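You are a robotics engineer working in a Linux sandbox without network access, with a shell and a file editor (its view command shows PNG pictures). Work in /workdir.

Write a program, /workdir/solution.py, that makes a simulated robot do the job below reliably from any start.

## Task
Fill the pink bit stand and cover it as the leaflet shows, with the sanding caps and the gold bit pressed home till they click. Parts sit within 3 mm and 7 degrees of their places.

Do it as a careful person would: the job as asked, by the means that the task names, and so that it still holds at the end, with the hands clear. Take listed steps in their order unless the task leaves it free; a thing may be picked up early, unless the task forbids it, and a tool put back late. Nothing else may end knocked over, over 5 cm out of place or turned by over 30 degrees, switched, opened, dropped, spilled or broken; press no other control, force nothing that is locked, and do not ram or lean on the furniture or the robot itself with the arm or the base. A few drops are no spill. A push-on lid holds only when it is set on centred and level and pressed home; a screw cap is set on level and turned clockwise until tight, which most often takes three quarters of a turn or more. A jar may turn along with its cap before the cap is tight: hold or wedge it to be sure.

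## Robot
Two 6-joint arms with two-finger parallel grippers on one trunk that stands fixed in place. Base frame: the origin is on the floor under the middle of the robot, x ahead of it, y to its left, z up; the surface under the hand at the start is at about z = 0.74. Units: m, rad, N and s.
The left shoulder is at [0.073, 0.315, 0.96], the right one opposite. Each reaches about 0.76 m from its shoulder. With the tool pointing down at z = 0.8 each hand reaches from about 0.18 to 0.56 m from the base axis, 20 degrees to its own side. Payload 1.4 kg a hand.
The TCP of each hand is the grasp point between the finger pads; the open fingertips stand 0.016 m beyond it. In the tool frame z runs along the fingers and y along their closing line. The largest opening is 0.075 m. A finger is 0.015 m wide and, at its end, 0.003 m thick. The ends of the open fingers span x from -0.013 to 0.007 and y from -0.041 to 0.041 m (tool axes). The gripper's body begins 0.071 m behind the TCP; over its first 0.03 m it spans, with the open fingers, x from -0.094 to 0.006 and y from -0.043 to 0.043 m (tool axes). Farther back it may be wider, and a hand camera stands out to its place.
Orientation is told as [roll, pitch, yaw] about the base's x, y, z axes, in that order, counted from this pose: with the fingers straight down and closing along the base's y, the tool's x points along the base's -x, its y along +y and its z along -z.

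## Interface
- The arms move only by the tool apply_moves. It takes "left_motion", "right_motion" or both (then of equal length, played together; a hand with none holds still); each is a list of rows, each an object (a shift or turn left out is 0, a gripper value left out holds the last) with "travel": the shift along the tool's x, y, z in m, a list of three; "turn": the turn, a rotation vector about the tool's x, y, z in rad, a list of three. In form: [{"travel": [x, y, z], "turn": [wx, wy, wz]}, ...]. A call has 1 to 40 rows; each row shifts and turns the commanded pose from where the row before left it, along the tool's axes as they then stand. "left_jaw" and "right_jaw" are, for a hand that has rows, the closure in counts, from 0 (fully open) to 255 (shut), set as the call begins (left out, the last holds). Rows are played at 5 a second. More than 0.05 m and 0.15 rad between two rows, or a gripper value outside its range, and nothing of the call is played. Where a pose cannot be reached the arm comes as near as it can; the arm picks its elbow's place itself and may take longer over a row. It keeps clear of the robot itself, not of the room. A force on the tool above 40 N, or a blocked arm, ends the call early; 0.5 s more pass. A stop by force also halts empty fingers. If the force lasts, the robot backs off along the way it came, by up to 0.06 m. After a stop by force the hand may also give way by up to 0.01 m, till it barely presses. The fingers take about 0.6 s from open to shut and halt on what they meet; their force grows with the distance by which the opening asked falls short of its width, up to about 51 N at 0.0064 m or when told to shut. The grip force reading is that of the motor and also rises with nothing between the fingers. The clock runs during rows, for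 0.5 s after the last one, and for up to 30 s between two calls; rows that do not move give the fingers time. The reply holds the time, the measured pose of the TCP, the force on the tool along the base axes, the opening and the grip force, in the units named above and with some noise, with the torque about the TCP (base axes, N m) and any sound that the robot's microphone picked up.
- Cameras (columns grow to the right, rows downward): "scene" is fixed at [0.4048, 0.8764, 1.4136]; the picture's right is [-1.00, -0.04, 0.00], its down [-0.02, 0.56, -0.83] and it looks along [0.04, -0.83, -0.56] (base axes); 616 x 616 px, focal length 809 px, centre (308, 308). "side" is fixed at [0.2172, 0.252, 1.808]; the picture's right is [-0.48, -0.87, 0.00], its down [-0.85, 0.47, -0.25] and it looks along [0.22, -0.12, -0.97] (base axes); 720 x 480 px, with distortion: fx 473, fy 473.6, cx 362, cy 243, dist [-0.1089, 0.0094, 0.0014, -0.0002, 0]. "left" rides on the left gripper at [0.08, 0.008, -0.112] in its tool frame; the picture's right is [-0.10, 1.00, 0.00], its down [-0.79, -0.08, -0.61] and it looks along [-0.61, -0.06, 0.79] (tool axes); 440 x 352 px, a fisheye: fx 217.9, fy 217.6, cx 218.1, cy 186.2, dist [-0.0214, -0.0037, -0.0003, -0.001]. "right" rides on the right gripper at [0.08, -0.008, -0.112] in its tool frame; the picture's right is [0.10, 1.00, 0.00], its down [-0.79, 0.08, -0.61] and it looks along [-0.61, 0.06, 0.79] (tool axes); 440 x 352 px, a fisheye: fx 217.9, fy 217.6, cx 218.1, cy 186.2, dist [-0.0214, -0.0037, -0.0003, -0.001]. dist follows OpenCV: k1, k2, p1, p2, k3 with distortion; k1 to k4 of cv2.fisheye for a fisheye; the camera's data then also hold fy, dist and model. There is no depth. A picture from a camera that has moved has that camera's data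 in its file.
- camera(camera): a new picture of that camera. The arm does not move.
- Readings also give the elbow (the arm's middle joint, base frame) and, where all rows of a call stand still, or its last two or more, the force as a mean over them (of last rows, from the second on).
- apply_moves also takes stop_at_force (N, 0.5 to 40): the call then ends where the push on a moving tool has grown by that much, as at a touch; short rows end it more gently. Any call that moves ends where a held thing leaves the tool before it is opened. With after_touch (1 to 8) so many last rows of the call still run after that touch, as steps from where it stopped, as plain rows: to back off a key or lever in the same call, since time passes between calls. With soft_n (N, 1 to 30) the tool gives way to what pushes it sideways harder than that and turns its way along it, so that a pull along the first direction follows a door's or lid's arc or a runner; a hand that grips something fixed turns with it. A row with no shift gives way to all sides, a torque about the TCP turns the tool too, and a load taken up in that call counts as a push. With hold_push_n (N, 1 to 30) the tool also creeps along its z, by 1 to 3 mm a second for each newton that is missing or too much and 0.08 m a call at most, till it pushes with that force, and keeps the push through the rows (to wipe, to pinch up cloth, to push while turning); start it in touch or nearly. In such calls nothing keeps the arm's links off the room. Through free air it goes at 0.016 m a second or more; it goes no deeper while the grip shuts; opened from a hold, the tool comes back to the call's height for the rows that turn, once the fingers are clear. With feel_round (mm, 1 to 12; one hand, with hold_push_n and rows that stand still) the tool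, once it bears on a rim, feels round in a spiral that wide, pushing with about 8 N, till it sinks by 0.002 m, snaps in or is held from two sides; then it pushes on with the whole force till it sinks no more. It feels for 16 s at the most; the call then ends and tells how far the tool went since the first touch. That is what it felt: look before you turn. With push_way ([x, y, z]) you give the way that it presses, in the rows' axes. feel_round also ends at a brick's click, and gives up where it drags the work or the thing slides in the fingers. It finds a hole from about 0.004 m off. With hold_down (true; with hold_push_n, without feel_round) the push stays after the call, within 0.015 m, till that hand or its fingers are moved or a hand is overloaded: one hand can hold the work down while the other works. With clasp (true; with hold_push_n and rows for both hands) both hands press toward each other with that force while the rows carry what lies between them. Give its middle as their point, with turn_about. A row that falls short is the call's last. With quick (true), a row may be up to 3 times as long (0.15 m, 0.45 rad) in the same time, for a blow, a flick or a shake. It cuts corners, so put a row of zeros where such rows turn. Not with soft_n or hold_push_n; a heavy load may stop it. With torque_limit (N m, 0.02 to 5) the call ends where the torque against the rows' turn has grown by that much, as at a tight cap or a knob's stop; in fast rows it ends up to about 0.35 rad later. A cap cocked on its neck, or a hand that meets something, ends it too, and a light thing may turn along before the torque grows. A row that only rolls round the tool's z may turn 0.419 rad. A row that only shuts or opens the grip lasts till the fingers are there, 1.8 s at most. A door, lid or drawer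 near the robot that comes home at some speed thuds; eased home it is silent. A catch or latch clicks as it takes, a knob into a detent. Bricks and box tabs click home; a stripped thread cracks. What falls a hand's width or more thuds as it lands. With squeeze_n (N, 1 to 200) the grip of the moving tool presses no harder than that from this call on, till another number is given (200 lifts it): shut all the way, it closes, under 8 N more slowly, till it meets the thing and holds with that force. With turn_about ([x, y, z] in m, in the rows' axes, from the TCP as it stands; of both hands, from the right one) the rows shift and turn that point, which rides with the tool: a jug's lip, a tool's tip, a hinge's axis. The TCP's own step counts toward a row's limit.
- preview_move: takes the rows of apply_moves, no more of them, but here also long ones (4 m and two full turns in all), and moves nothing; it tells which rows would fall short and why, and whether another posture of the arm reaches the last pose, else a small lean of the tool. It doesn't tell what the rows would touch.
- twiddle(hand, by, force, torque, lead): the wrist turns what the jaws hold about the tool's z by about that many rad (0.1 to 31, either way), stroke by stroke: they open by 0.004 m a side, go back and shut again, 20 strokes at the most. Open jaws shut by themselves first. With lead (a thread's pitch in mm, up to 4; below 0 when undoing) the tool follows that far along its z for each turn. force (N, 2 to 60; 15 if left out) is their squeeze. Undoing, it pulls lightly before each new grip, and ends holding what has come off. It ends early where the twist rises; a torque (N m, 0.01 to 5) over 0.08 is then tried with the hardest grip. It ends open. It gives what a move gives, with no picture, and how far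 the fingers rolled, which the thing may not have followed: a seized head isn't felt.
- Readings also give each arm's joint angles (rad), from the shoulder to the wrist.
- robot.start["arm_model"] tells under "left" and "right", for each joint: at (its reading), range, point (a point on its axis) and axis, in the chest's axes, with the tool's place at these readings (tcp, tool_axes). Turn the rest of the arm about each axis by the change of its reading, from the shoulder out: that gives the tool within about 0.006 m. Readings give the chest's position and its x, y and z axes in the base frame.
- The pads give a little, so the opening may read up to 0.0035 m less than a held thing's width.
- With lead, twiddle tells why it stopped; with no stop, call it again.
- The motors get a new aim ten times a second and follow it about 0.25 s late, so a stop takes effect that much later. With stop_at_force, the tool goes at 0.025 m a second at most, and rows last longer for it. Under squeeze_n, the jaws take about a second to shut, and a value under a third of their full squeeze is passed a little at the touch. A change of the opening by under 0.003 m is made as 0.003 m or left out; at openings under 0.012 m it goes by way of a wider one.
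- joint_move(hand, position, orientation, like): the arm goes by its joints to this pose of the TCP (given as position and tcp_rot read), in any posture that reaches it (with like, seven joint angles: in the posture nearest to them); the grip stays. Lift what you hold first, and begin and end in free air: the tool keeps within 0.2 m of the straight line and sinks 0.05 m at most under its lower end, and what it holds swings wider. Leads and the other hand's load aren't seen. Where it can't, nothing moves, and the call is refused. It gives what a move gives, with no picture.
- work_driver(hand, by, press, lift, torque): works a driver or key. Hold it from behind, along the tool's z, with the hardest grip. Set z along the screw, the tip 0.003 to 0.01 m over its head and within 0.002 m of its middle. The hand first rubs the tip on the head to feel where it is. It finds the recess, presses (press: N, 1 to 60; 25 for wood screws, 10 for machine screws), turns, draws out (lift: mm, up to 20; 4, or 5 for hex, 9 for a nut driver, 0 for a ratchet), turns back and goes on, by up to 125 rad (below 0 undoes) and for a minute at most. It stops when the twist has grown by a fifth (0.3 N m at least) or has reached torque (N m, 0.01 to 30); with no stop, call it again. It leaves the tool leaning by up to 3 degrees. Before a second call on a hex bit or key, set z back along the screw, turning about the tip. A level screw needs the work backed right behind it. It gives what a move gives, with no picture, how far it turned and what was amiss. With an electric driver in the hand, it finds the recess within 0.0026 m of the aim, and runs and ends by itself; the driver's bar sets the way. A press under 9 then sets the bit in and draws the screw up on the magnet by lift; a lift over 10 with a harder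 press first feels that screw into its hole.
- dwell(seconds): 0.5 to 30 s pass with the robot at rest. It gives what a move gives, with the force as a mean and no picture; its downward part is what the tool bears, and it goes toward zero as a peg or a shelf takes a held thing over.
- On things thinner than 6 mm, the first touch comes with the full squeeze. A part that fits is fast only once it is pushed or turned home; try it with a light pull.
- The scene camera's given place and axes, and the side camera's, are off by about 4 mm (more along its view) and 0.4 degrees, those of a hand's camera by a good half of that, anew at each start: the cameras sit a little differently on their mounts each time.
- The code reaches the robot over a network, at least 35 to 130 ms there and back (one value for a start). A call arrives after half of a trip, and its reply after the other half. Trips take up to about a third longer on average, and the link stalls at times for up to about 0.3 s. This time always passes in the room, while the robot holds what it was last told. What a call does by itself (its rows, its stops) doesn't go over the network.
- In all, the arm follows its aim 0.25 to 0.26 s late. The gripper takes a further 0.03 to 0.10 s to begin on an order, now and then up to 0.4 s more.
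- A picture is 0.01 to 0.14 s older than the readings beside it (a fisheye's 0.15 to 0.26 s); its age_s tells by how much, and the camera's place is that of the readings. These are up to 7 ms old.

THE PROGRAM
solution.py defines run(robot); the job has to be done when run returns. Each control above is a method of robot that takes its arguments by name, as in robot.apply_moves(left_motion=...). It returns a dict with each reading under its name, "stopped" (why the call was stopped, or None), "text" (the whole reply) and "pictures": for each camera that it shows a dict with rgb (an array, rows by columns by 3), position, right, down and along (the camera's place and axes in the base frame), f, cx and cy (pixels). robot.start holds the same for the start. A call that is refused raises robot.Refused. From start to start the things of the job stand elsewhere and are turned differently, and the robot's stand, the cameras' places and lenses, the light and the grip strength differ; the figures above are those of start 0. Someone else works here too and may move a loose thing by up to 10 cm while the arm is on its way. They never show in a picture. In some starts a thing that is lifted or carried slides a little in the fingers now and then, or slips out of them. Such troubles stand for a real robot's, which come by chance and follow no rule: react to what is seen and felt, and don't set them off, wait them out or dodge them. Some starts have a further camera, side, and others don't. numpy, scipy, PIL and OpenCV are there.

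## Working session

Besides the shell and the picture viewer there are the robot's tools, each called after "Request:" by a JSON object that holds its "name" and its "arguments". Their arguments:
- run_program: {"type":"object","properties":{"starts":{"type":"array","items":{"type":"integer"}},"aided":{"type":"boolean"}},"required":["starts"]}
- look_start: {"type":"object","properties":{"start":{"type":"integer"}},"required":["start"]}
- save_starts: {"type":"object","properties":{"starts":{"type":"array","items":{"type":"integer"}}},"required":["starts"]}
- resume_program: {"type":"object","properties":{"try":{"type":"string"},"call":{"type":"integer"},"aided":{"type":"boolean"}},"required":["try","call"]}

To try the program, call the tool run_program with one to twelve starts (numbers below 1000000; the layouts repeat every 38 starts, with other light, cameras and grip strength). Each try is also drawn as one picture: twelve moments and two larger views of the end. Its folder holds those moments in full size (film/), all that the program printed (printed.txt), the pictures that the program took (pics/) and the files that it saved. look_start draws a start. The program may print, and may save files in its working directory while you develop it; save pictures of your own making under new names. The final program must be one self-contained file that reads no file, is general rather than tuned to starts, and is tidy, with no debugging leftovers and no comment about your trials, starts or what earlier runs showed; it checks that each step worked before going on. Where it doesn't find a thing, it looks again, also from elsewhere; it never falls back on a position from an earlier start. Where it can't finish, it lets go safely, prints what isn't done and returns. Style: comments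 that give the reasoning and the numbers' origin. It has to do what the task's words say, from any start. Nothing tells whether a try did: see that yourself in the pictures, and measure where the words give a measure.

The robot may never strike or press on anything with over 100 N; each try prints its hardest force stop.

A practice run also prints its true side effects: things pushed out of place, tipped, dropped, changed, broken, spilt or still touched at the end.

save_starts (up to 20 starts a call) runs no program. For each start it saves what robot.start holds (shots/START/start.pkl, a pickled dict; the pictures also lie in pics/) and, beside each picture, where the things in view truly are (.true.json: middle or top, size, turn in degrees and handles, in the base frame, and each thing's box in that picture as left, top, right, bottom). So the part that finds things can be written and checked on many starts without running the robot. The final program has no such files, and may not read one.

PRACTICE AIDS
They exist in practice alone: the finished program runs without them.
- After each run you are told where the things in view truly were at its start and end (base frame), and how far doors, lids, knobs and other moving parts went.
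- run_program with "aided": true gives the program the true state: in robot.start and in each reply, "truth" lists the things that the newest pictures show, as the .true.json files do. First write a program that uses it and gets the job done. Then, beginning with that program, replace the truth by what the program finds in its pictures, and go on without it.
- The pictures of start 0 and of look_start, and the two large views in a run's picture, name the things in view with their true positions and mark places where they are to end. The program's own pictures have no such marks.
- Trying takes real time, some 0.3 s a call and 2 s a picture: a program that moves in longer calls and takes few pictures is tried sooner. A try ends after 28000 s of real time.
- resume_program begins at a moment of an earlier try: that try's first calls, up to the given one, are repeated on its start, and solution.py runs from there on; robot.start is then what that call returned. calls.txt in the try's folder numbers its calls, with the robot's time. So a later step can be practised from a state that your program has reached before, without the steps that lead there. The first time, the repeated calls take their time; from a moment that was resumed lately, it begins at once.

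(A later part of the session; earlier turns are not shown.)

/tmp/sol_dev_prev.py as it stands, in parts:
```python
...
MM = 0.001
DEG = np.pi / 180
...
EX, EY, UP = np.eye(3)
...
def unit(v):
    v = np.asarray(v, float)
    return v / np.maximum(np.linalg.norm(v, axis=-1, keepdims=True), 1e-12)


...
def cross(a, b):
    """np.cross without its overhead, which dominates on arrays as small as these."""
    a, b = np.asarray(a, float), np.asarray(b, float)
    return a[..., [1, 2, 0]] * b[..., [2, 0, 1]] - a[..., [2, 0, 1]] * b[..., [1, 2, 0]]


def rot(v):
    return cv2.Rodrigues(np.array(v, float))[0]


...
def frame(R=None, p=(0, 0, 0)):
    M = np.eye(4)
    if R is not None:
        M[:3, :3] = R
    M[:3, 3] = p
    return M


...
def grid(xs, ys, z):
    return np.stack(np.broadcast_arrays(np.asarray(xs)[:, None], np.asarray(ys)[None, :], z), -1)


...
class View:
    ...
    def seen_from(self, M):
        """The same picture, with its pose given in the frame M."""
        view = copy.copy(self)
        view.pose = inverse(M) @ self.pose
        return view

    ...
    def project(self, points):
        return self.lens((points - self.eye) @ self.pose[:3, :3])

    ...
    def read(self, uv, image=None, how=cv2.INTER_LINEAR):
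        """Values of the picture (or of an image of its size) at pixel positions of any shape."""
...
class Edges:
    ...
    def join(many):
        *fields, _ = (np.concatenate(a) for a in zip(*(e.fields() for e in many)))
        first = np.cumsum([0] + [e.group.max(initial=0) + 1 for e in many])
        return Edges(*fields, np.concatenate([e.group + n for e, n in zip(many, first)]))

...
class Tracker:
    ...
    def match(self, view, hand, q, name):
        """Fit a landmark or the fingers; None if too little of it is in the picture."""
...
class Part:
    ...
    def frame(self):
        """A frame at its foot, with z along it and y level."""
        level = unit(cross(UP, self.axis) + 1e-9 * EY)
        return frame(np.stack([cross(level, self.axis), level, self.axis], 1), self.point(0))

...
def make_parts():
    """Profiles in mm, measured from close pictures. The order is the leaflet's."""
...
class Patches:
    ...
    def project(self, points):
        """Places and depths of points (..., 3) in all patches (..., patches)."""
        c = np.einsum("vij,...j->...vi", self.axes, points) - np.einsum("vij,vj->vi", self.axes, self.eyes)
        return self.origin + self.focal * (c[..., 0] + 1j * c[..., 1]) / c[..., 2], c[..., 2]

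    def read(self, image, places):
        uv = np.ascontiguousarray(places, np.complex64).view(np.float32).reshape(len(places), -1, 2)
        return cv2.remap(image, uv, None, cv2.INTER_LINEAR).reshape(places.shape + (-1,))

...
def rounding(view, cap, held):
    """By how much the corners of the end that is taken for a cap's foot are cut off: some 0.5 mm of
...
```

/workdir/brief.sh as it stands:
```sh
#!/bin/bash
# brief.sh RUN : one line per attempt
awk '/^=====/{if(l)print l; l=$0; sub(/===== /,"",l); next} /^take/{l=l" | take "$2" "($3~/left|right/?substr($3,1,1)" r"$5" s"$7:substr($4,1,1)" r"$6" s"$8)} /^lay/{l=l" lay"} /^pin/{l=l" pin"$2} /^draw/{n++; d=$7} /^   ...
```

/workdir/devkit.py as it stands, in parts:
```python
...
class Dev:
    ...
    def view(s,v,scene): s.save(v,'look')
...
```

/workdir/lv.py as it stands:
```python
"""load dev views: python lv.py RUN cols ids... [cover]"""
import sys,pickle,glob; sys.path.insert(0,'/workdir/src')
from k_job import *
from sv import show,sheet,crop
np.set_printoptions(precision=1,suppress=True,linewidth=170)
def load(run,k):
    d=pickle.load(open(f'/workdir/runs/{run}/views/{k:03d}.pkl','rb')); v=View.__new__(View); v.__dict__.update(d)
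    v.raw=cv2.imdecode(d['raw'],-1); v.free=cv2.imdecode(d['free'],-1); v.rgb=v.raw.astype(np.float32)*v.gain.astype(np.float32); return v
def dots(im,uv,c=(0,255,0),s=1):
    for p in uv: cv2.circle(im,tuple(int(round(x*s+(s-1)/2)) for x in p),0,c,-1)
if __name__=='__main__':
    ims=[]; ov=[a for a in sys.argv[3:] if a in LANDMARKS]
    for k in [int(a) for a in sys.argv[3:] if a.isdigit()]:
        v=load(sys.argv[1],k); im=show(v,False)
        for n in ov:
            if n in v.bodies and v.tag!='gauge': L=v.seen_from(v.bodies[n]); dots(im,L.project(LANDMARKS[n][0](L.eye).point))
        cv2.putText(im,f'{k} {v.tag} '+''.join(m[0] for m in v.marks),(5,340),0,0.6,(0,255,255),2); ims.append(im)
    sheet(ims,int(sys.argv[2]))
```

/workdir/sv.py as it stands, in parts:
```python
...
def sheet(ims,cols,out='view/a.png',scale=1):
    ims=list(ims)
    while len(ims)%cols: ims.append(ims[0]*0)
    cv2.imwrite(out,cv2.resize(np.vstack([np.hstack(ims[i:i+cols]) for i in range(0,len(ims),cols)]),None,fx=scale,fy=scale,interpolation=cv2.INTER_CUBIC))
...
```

View /workdir/view/a.png

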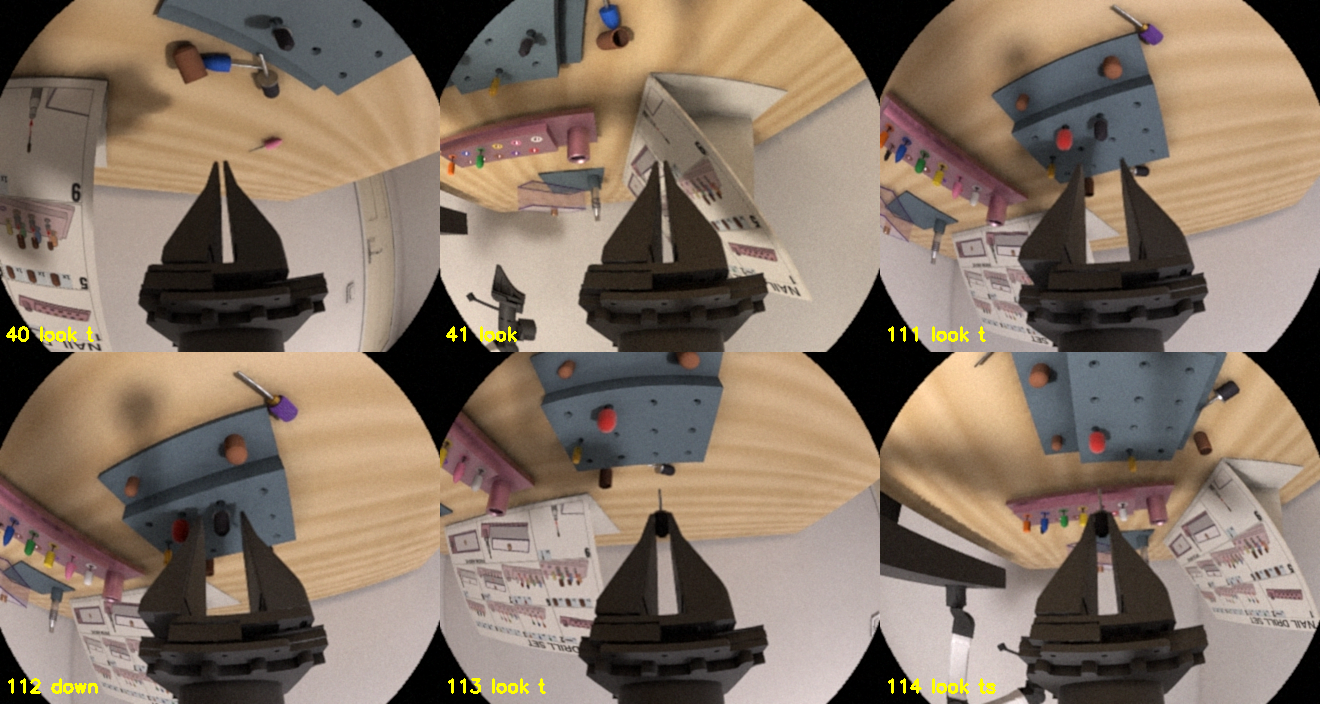

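```bash
cd /workdir; cat sv.py | head -30; ./brief.sh 041_start15; ./brief.sh 041_start8
```

```text
import sys,pickle,glob; sys.path.insert(0,'/workdir/src')
from f_rig import *
np.set_printoptions(precision=2,suppress=True,linewidth=170)
def survey(s):
    V,truth,T=pickle.load(open(sorted(glob.glob(f'/workdir/runs/*_start{s}/survey.pkl'))[-1],'rb'))
    for v in V: v.rgb=v.raw.astype(np.float32)*v.gain.astype(np.float32)
    return V,truth,T
def show(v,mask=True):
    im=np.clip(v.rgb*1.15,0,255)[...,::-1].astype(np.uint8).copy()
    if mask: cv2.drawContours(im,cv2.findContours(v.free,cv2.RETR_LIST,cv2.CHAIN_APPROX_NONE)[0],-1,(0,255,0),1)
    return im
def sheet(ims,cols,out='view/a.png',scale=1):
    ims=list(ims)
    while len(ims)%cols: ims.append(ims[0]*0)
    cv2.imwrite(out,cv2.resize(np.vstack([np.hstack(ims[i:i+cols]) for i in range(0,len(ims),cols)]),None,fx=scale,fy=scale,interpolation=cv2.INTER_CUBIC))
if __name__=='__main__':
    V,truth,T=survey(sys.argv[1]); sheet([show(v) for v in V[1:]],4)
STARTS=[1,2,3,4,5,6,8,10,14,18,23,25,31,37]
def key(n): return n.replace(' polisher','').replace(' brush bit','').replace(' felt bit','').replace('sanding ','').replace('drill ','').replace('clear dust ','').replace('bit ','')
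def truth_world(truth,T):
    """truth in the tracker's world, tied by the tray"""
    sm=truth['small mandrel']; yaw=(sm['yaw']+90)*DEG
    Tt=flat_frame(*sm['centre'][:2],yaw)@frame(None,(-0.032,0.016,0)); X=T.body('tray')@inverse(Tt)
    out={}
    for n,t in truth.items():
        y=(t['yaw']+90)*DEG; tl=t['tilt']*DEG
        out[key(n)]=(carry(X,t['centre']),X[:3,:3]@np.array([np.cos(y)*np.sin(tl),np.sin(y)*np.sin(tl),np.cos(tl)]),t)
    return out,X
def crop(v,p,half,size=120):
    c=v.project(p); s=size/(2*half*v.scale(p))
green 1 t 87.8 | take green l r0.01 s15 p p seat
orange 1 t 171.2 | take orange r r0.09 s57 p p seat
blue 1 t 252.8 !left arm stopped: stopped in row 26 (left ha | take blue l r0.09 s131 lay
blue 2 t 302.5 | take blue l r0.06 s51 p p seat
white 1 t 381.4 | take white l r0.02 s25 p p seat
yellow 1 t 455.2 | take yellow l r0.04 s88 lay
yellow 2 t 502.7 | take yellow l r0.05 s48 p seat
pink 1 t 568.4 | take pink l r0.05 s-61 lay
pink 2 t 606.2 | take pink l r0.07 s55 p seat
small mandrel 1 t 668.2 | take small l r0.02 s18 p p p p seat
medium mandrel 1 t 751.8 | take medium l r0.01 s20 !left arm stopped: stopped in row 1 (left han
medium mandrel 2 t 775.5 | take purple l r0.06 s93 lay
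large mandrel 1 t 820.6 | take large l r0.08 s-77 lay
large mandrel 2 t 896.3 | take large l r0.06 s55 p seat
medium mandrel 3 t 960.8 | take medium l r0.02 s20 p p seat
small cap 1 t 1037.3 | take small r r0.03 s-1 !small cap cannot be put in as it is held lay
medium cap 1 t 1115.9 | take medium l r0.02 s20 p seat CLICK seat
small cap 2 t 1211.5 | take small r r0.13 s60 p seat CLICK seat
large cap 1 t 1311.3 | take large l r0.02 s-131 lay
large cap 2 t 1358.5 | take large l r0.05 s51 p p seat CLICK seat
red 1 t 1449.1 | take red r r0.02 s23 p seat
purple 1 t 1521.5 | take purple l r0.07 s53 p p seat
cover 1 t 1600.3
handpiece 1 t 1703.0 | take handpiece r r0.01 s25 p
gold 1 t 1774.5 | take gold r r0.02 s26 p CLICK seat
orange 1 t 93.7 | take orange l r0.01 s10 p p seat
blue 1 t 182.2 | take blue l r0.01 s10 p p seat
green 1 t 252.2 | take green l r0.01 s10 p seat
white 1 t 319.2 | take white l r0.01 s25 p seat
yellow 1 t 385.5 | take yellow l r0.04 s-74 lay
yellow 2 t 436.2 | take yellow l r0.06 s53 p seat
pink 1 t 500.4 | take pink l r0.15 s109 lay
pink 2 t 539.3 | take pink l r0.07 s54 p p p p p p seat
small mandrel 1 t 637.6 | take small l r0.02 s9 p seat
medium mandrel 1 t 702.0 | take medium l r0.07 s99 lay
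medium mandrel 2 t 745.1 | take medium l r0.09 s58 p seat
large mandrel 1 t 812.5 | take large l r0.06 s-88 lay
large mandrel 2 t 856.2 | take large l r0.06 s56 p seat
small cap 1 t 930.2 | take small l r0.13 s121 lay
small cap 2 t 975.8 | take small l r0.12 s53 !small cap cannot be put in as it is held lay
medium cap 1 t 1036.8 | take medium l r0.03 s89 lay
medium cap 2 t 1084.4 | take medium l r0.07 s57 p seat CLICK seat
large cap 1 t 1179.7 | take large l r0.11 s-35 p seat CLICK seat
small cap 3 t 1281.9 | take small l r0.12 s53 !small cap cannot be put in as it is held lay
small cap 4 t 1347.4 | take small l r0.10 s52 !small cap cannot be put in as it is held lay
small cap 5 t 1408.8 | take small l r0.12 s54 p seat CLICK seat
red 1 t 1503.1 | take red l r0.01 s-5 p seat
purple 1 t 1574.0 | take purple l r0.08 s60 p seat
cover 1 t 1641.1
handpiece 1 t 1733.7 | take handpiece r r0.01 s20 p
gold 1 t 1796.5 | take gold l r0.02 s35 p CLICK seat
```

```bash
cd /workdir; for r in 041_start8 041_start15 041_start7 041_start21 041_start0; do echo $r; awk '/^=====/{f=($2=="small"&&$3=="cap")} f' runs/$r/log.txt | grep -E "^take|gauge small|goal risk|poke|width" | cut -c1-170; done; cat src/i_gauge.py | sed -n 1,109p
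```

```text
041_start8
take small cap left risk 0.13 slant 121 w 14.6 open 38 z [0.02, -0.12, -0.99] foot [ 1.1 -7.3 12.5] h [0.9]
width 14.9 planned 14.6
take small cap left risk 0.12 slant 53 w 9.6 open 31 z [-0.01, -0.6, -0.8] foot [ 8.3  0.  19.7] h [1.]
width 8.8 planned 9.6
  gauge small cap 0.77 foot shift [-11.1  -0.   -5.8] swing -188
goal risk 68.26 slant -134
take small cap left risk 0.12 slant 53 w 9.6 open 33 z [0.09, -0.59, -0.8] foot [ 8.2  0.  19.7] h [1.1]
width 8.8 planned 9.6
  gauge small cap 0.79 foot shift [-11.6   0.   -6.1] swing -186
goal risk 66.43 slant -132
take small cap left risk 0.10 slant 52 w 9.6 open 26 z [0.11, -0.59, -0.8] foot [ 8.1  0.  19.9] h [1.3]
width 8.9 planned 9.6
  gauge small cap 0.72 foot shift [-11.7   0.   -6.8] swing -183
goal risk 65.58 slant -131
take small cap left risk 0.12 slant 54 w 9.6 open 30 z [-0.11, 0.59, -0.8] foot [ 8.4  0.  19.7] h [1.]
width 8.9 planned 9.6
  gauge small cap 0.9 foot shift [-0.4  0.   4. ] swing -2
goal risk 0.0 slant 51
poke [ 0.5 -0.8] [ 0.8 -1.1] [1.1 0.1] depth 8.9 lag 0.1 push 1.1 
041_start15
take small cap right risk 0.03 slant -1 w 9.6 open 23 z [0.01, -0.01, -1.0] foot [-0.9  0.  20.1] h [9.6]
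width 8.8 planned 9.6
  gauge small cap 0.42 foot shift [-2.6  0.  -6.7] swing 156
  gauge small cap 0.61 foot shift [-3.9  0.  -8.8] swing -177
goal risk 74.61 slant -178
take small cap right risk 0.13 slant 60 w 9.6 open 21 z [0.03, -0.49, -0.87] foot [10.4  0.  18.2] h [0.1]
width 8.8 planned 9.6
  gauge small cap 0.71 foot shift [-2.   0.   0.8] swing -1
goal risk 0.0 slant 60
poke [-0.4  0.1] [-0.4  0.4] [-0.3 -0.1] depth 8.4 lag 0.6 push 1.3 
041_start7
take small cap left risk 0.09 slant -98 w 14.6 open 39 z [0.0, 0.0, -1.0] foot [ 2.8  7.3 12.3] h [1.1]
width 14.4 planned 14.6
take small cap right risk 0.13 slant 60 w 9.6 open 28 z [0.09, -0.52, -0.85] foot [10.5  0.  18.3] h [0.1]
width 8.7 planned 9.6
  gauge small cap 0.77 foot shift [-13.    0.   -5.1] swing -182
goal risk 57.57 slant -122
take small cap right risk 0.12 slant 53 w 9.6 open 30 z [0.1, 0.59, -0.8] foot [ 8.4  0.  19.7] h [0.9]
width 8.7 planned 9.6
  gauge small cap 0.75 foot shift [-0.9  0.   1.5] swing -1
goal risk 0.0 slant 52
poke [-0.3  0.2] [-0.5 -0. ] [-0.1  0.2] depth 9.4 lag -0.4 push 0.8 
041_start21
take small cap left risk 0.04 slant 24 w 9.6 open 24 z [0.41, -0.04, -0.91] foot [ 5.   0.  20.5] h [9.1]
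width 9.0 planned 9.6
  gauge small cap 0.55 foot shift [-1.8 -0.   1.6] swing -20
goal risk 0.03 slant 4
take small cap left risk 0.12 slant 60 w 9.6 open 25 z [0.25, -0.43, -0.87] foot [10.5  0.  18.3] h [0.1]
width 9.0 planned 9.6
  gauge small cap 0.76 foot shift [-1.4 -0.   2.3] swing -2
goal risk 0.0 slant 58
poke [0.7 0.3] [0.6 0.2] [ 1.2 -0.1] depth 8.4 lag 0.6 push 1.5 
041_start0
take small cap left risk 0.14 slant -30 w 14.6 open 39 z [0.33, 0.26, -0.91] foot [ 3.5 -7.3 13.5] h [6.5]
width 14.4 planned 14.6
take small cap left risk 0.11 slant 53 w 9.6 open 28 z [0.3, -0.52, -0.8] foot [ 8.   0.  19.8] h [1.2]
width 8.9 planned 9.6
  gauge small cap 0.77 foot shift [-1.5  0.   0.7] swing 1
goal risk 0.0 slant 54
poke [0.8 0.3] [0.8 0.1] [0.9 0.3] depth 8.6 lag 0.4 push 2.0 
from h_plan import *


# ---------------------------------------------------------------- a part in the fingers
# The pads centre a part between them, but where it sits along and across them, and at what slant,
# only a look from the side tells. One hand shows it to the other over the bare end of the table.

GAUGE_POINT = np.array([0.29, 0, 0.92])
# The fingers' side view (mm, x and z in the tool's frame), a mean over many such pictures.
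STRAIGHT_SIDE = np.array([(6.5, 8), (6.5, -30)]) * MM
FLARE_SIDE = np.array([(-14.0, 6), (-16, 4), (-23, -4), (-30, -12), (-37.6, -20)]) * MM
STEEL = unit([-1, 0, 1])           # metal may be darker or brighter than the wood, but is never as red


def gauge_poses(arms, hand, room):
    """Poses of the hand that shows and the hand that looks, whose camera sights along the closing line.
    Of some places those come first at which it has bare wood behind the part."""
    side = 1 if hand == "left" else -1
    showing = placed(tool_axes(0, 35 * DEG, -side * 50 * DEG), GAUGE_POINT, (0.008, 0, 0.014))
    back = showing[:3, 1] * np.sign(showing[2, 1])
    looking = placed(tool_axes(-side * 30 * DEG, -32 * DEG, side * 35 * DEG), GAUGE_POINT + 0.125 * back,
                     arms[OTHER[hand]].true_mount[:3, 3])
    shifts = grid([0, -0.012], np.arange(-0.12, 0.13, 0.04), 0).reshape(-1, 3)
    sight = GAUGE_POINT + shifts[:, None] - np.arange(0.1, 0.3, 0.02)[:, None] * back
    worth = np.minimum(room.distance(sight).min(1), 0.07) - 0.1 * norm(shifts)
    return [(shifted(showing, shift), shifted(looking, shift)) for shift in shifts[np.argsort(-worth)[:3]]]


def finger_sides(eye, opening):
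    """Outline of both fingers from the side: at each height, the outermost of their four edges. The
    weights see the wood behind them, but hardly the grey ribs on them."""
    edges = []
    for corners, outward in ((STRAIGHT_SIDE, EX), (FLARE_SIDE, -EX)):
        z = np.linspace(corners[0, 1], corners[-1, 1], 21)
        x, y = np.interp(-z, -corners[:, 1], corners[:, 0]), opening / 2 + np.interp(z, FINGER_Z, FINGER_THICK)
        four = np.array([np.stack([x, v + 0 * z, z], 1) for v in (-y, -opening / 2, opening / 2, y)])
        tangent = unit(np.gradient(four[1], axis=0))
        normal = unit(cross(tangent, four[1] - eye))
        normal *= np.sign(normal @ outward)[:, None]
        outermost = np.sum(unit(four - eye) * normal, -1).argmax(0)
        edges.append(Edges(four[outermost, np.arange(len(z))], tangent, normal, unit([-1, 0, 0.6])))
    return Edges(*Edges.join(edges).fields()[:4])


def part_sides(part, eye):
    """Outline of a part (in its own frame, as is the eye) that is seen from the side, against wood."""
    sideways = unit(cross(UP, eye))
    nearward = cross(sideways, UP)
    steel = part.heights < part.profile[0, 0]
    colour = np.array(PALETTE[part.colour], float)
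    weight = np.where(steel[:, None], STEEL, tint(colour, WOOD) if part.colour == "gold" else unit(colour - WOOD))
    slope = np.gradient(part.radii, part.heights)
    even = np.abs(slope) < 0.7
    edges = [Edges(part.heights[:, None] * UP + side * part.radii[:, None] * sideways,
                   unit(UP + side * slope[:, None] * sideways), side * sideways, weight).only(even) for side in (-1, 1)]
    # Of the foot's circle the half shows that lies outermost as the eye sees it.
    c = np.linspace(-0.6, 0.6, 9)[:, None]
    foot = part.radii[0] * (c * sideways - np.sign(eye[2]) * np.sqrt(1 - c * c) * -nearward)
    return Edges.join([Edges(*Edges.join(edges).fields()[:4]), Edges(foot, sideways, -UP, weight[0])])


def side_view(view, tool, opening):
    """The other hand's picture less the fingers, with its pose in their frame; None if they are not found."""
    view = view.seen_from(tool)
    fingers = finger_sides(view.eye, opening)
    shift, _ = best_shift(view, fingers, 36)
    middle = fingers.point.mean(0)
    first = view.rays(view.project(middle) + shift) * norm(middle - view.eye) + view.eye - middle
    spread = np.diag([5 * MM, 3 * MM, 5 * MM, 0.012, 0.03, 0.012]) ** 2
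    motion, _, agreeing = register(view, fingers, spread, np.r_[first, 0, 0, 0], 5)
    if agreeing.mean() < 0.55:
        return None
    view = view.seen_from(motion).without(hand_clouds(np.eye(4), opening)[:4], 2)
    view.shared = {}
    return view


def rounding(view, cap, held):
    """By how much the corners of the end that is taken for a cap's foot are cut off: some 0.5 mm of
    blur at the square open end, 1.6 mm at the closed one."""
    local = view.seen_from(held)
    cells = grid(np.arange(-2.5 * MM, 4 * MM, 0.1 * MM), np.linspace(-1, 1, 161) * (cap.radius + 2 * MM), 0)
    uv = local.project(cells[..., :1] * UP + cells[..., 1:2] * unit(cross(UP, local.eye)))
    green = local.read(uv, how=cv2.INTER_CUBIC)[..., 1]
    inside = cells[green <= (np.median(green[0]) + np.median(green[-15:, 40:-40])) / 2] @ np.array([1, 1j, 0])
    # How far it reaches to one side, a corner, the end, a corner and the other side, for some slants.
    reach = (inside[:, None, None] / np.exp(1j * DEG * (np.arange(-12, 13)[:, None] + np.arange(90, 271, 45)))).real
    return np.min(reach.max(0) @ np.array([0.354, -0.5, 0.707, -0.5, 0.354]))


def gauge(view, part, expected):
    """How much of a held part's outline is found in a side view, and its frame in the tool's frame.
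    It may have slid, swung about the middle of the grip, or been taken the other way round."""
    flip = frame(rot(EY * np.pi), UP * 2 * part.middle)
    pivot, tries = np.array([0, 0, 0.008]), []
    for start, doubt in [(expected, 0)] + [(expected @ flip, 20)] * part.is_bit:
        for swing in np.arange(-42, 43, 3) * DEG:
            M = frame(rot(EY * swing), pivot) @ frame(None, -pivot) @ start
            local = view.seen_from(M)
            shift, votes = best_shift(local, part_sides(part, local.eye), 14)
            ray = view.rays(view.project(M[:3, 3]) + shift)
            tries.append((votes - 6 * abs(swing) - doubt, frame(M[:3, :3], view.eye - ray * view.eye[1] / ray[1])))
    M = max(tries, key=lambda t: t[0])[1]
    local = view.seen_from(M)
    edges = part_sides(part, local.eye)
    in_plane = np.kron(np.eye(2), M[:3, :3].T) * [1.5 * MM, 1e-5, 1.5 * MM, 1e-4, 0.06, 1e-4]
    motion, _, agreeing = register(local, edges, in_plane @ in_plane.T, reach=5)
    seen, M = local.shows(local.project(carry(motion, edges.point))).sum(), M @ motion
    return agreeing.sum() / (seen + 3), M @ flip if part.is_cap and rounding(view, part, M) > 1.1 * MM else M
```

```bash
cd /workdir; awk '/^=====/{f=($2=="small"&&$3=="cap")} f' runs/041_start8/log.txt | grep -E "=====|fit small cap|^take|^lay|gauge" | cut -c1-150; cat gv.py; for r in 8 15 7; do awk '/^=====/{f=($2=="small"&&$3=="cap")} f' runs/041_start$r/log.txt | grep -o "v[0-9]* gauge" | sed "s/v/041_start$r:/; s/ gauge//"; done | xargs > /tmp/ids; cat /tmp/ids; python gv.py $(cat /tmp/ids)
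```

```text
===== small cap 1 t 930.2
  fit small cap m0.54 [549, 108, 745] [0.99, -0.04, -0.11] err [ 0.6 -0.4  0.4] tilt 90
take small cap left risk 0.13 slant 121 w 14.6 open 38 z [0.02, -0.12, -0.99] foot [ 1.1 -7.3 12.5] h [0.9]
lay small cap left risk 0.06 slant 121 w 14.6 open 21 z [0.02, 0.0, -1.0] foot [ 1.1 -7.3 12.5] h [1.9]
===== small cap 2 t 975.8
  fit small cap m0.62 [349, 401, 745] [0.02, 1.0, -0.0] err [ 2.   2.9 -0.2] tilt 90
take small cap left risk 0.12 slant 53 w 9.6 open 31 z [-0.01, -0.6, -0.8] foot [ 8.3  0.  19.7] h [1.]
  [v143 gauge r  call 584]
  gauge small cap 0.77 foot shift [-11.1  -0.   -5.8] swing -188
  gauge medium cap 0.46 foot shift [-13.2   0.  -10.1] swing -191
lay small cap left risk 0.10 slant -134 w 9.8 open 16 z [0.06, -0.33, -0.94] foot [-2.8 -0.  13.9] h [8.6]
===== small cap 3 t 1281.9
  fit small cap m0.62 [350, 405, 745] [-0.15, 0.99, 0.0] err [ 2.   3.1 -0.2] tilt 90
take small cap left risk 0.12 slant 53 w 9.6 open 33 z [0.09, -0.59, -0.8] foot [ 8.2  0.  19.7] h [1.1]
  [v182 gauge r  call 749]
  gauge small cap 0.79 foot shift [-11.6   0.   -6.1] swing -186
lay small cap left risk 0.10 slant -132 w 9.8 open 16 z [0.05, -0.29, -0.96] foot [-3.4  0.  13.6] h [8.5]
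===== small cap 4 t 1347.4
  fit small cap m0.64 [350, 404, 745] [-0.19, 0.98, 0.03] err [2.5 3.6 0. ] tilt 90
take small cap left risk 0.10 slant 52 w 9.6 open 26 z [0.11, -0.59, -0.8] foot [ 8.1  0.  19.9] h [1.3]
  [v189 gauge r  call 781]
  gauge small cap 0.72 foot shift [-11.7   0.   -6.8] swing -183
lay small cap left risk 0.10 slant -131 w 9.9 open 16 z [0.05, -0.28, -0.96] foot [-3.6  0.  13.1] h [8.1]
===== small cap 5 t 1408.8
  fit small cap m0.62 [350, 403, 745] [0.17, -0.98, -0.0] err [ 2.   2.4 -0.2] tilt 90
take small cap left risk 0.12 slant 54 w 9.6 open 30 z [-0.11, 0.59, -0.8] foot [ 8.4  0.  19.7] h [1.]
  [v196 gauge r  call 812]
  gauge small cap 0.9 foot shift [-0.4  0.   4. ] swing -2
"""gauge crops: python gv.py RUN:id ..."""
from lv import *
PARTS=make_parts(); ims=[]
for a in sys.argv[1:]:
    run,k=a.split(':'); v=load(run,int(k))
    if v.tag=='gauge':
        im,f=crop(v,np.array([0.008,0,0.018]),0.03,260); sh,M,n=max(v.fits,key=lambda f:f[0]); L=v.seen_from(M)
        dots(im,f(carry(M,part_sides(PARTS[n],L.eye).point))[::2]); a+=' %.2f'%sh
    else:
        im,f=crop(v,carry(v.poses[v.camera],(0.012,0,0.025)),0.03,260)
    cv2.putText(im,a[4:],(3,250),0,0.45,(0,255,255),1); ims.append(im)
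sheet(ims,5)
041_start8:143 041_start8:182 041_start8:189 041_start8:196 041_start15:157 041_start15:158 041_start15:178 041_start7:182 041_start7:189
```

View /workdir/view/a.png

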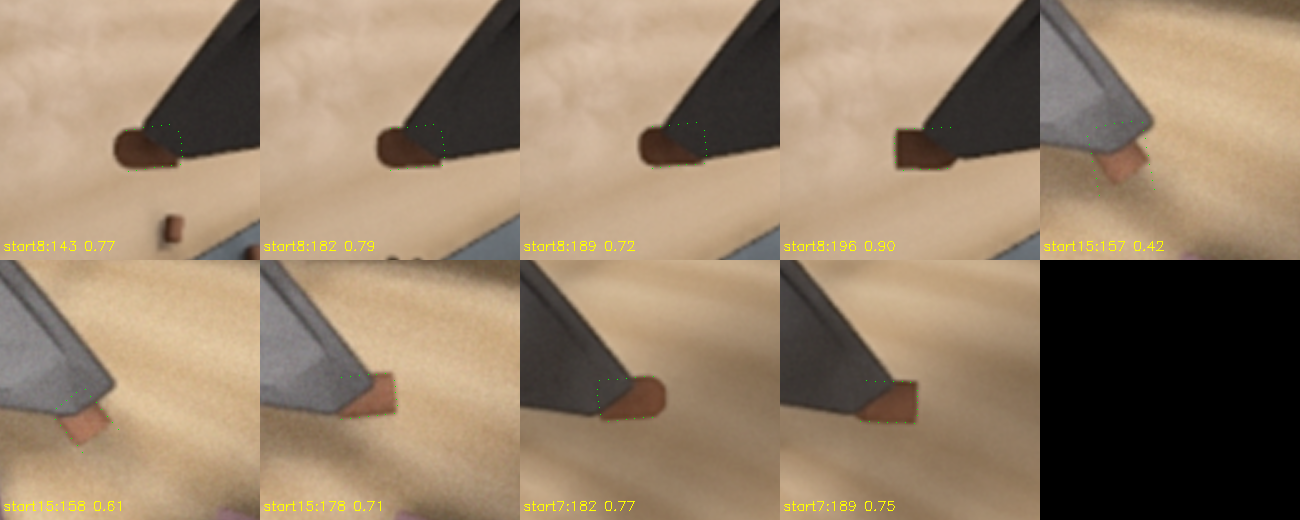

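```bash
cd /workdir; cat > rd1.py <<'E'
from lv import *
import re
PARTS=make_parts()
def rounding2(view, cap, held):
    local = view.seen_from(held)
    cells = grid(np.arange(-2.5 * MM, 4 * MM, 0.1 * MM), np.linspace(-1, 1, 161) * (cap.radius + 2 * MM), 0)
    uv = local.project(cells[..., :1] * UP + cells[..., 1:2] * unit(cross(UP, local.eye)))
    colours = local.read(uv, how=cv2.INTER_CUBIC)
    wood, paper = np.median(colours[0], 0), np.median(colours[-15:, 40:-40], (0, 1))
    way = (paper - wood) - SH * ((paper - wood) @ unit(wood)) * unit(wood)
    inside = cells[(colours - (paper + wood) / 2) @ way >= 0] @ np.array([1, 1j, 0])
    reach = (inside[:, None, None] / np.exp(1j * DEG * (np.arange(-12, 13)[:, None] + np.arange(90, 271, 45)))).real
    return np.min(reach.max(0) @ np.array([0.354, -0.5, 0.707, -0.5, 0.354]))
ims=[]
for f in sorted(glob.glob('runs/0[2-4]*/log.txt')):
    run=f.split('/')[1]; L=open(f).read().splitlines()
    if run<'028': continue
    for a,b in zip(L,L[1:]):
        m=re.match(r'\s+\[v(\d+) gauge',a)
        if m and ' cap ' in b:
            v=load(run,int(m.group(1))); sh,M,n=max(v.fits,key=lambda f:f[0]); p=PARTS[n]
            if sh<0.4: continue
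            flip = frame(rot(EY * np.pi), UP * 2 * p.middle)
            if M[:3,2]@v.expected[:3,2]<0: M=M@flip
            r=[rounding(v,p,M)]
            for SH in (0,0.75): r.append(rounding2(v,p,M))
            g=np.stack(np.meshgrid(np.arange(-4,10,0.2),np.arange(-11,11,0.2),indexing='ij'),-1)*MM; Lc=v.seen_from(M)
            im=np.clip(Lc.read(Lc.project(g[...,:1]*UP+g[...,1:]*unit(cross(UP,Lc.eye)))),0,255).astype(np.uint8)[...,::-1].copy()
            cv2.putText(im,' '.join('%.1f'%(x/MM) for x in r),(1,10),0,0.42,(255,0,0),1); ims.append((r[0],im))
ims=[i for _,i in sorted(ims,key=lambda t:t[0])]
sheet(ims,10,scale=1.3); print(len(ims))
E
OMP_NUM_THREADS=1 python rd1.py
```

```text
65
```

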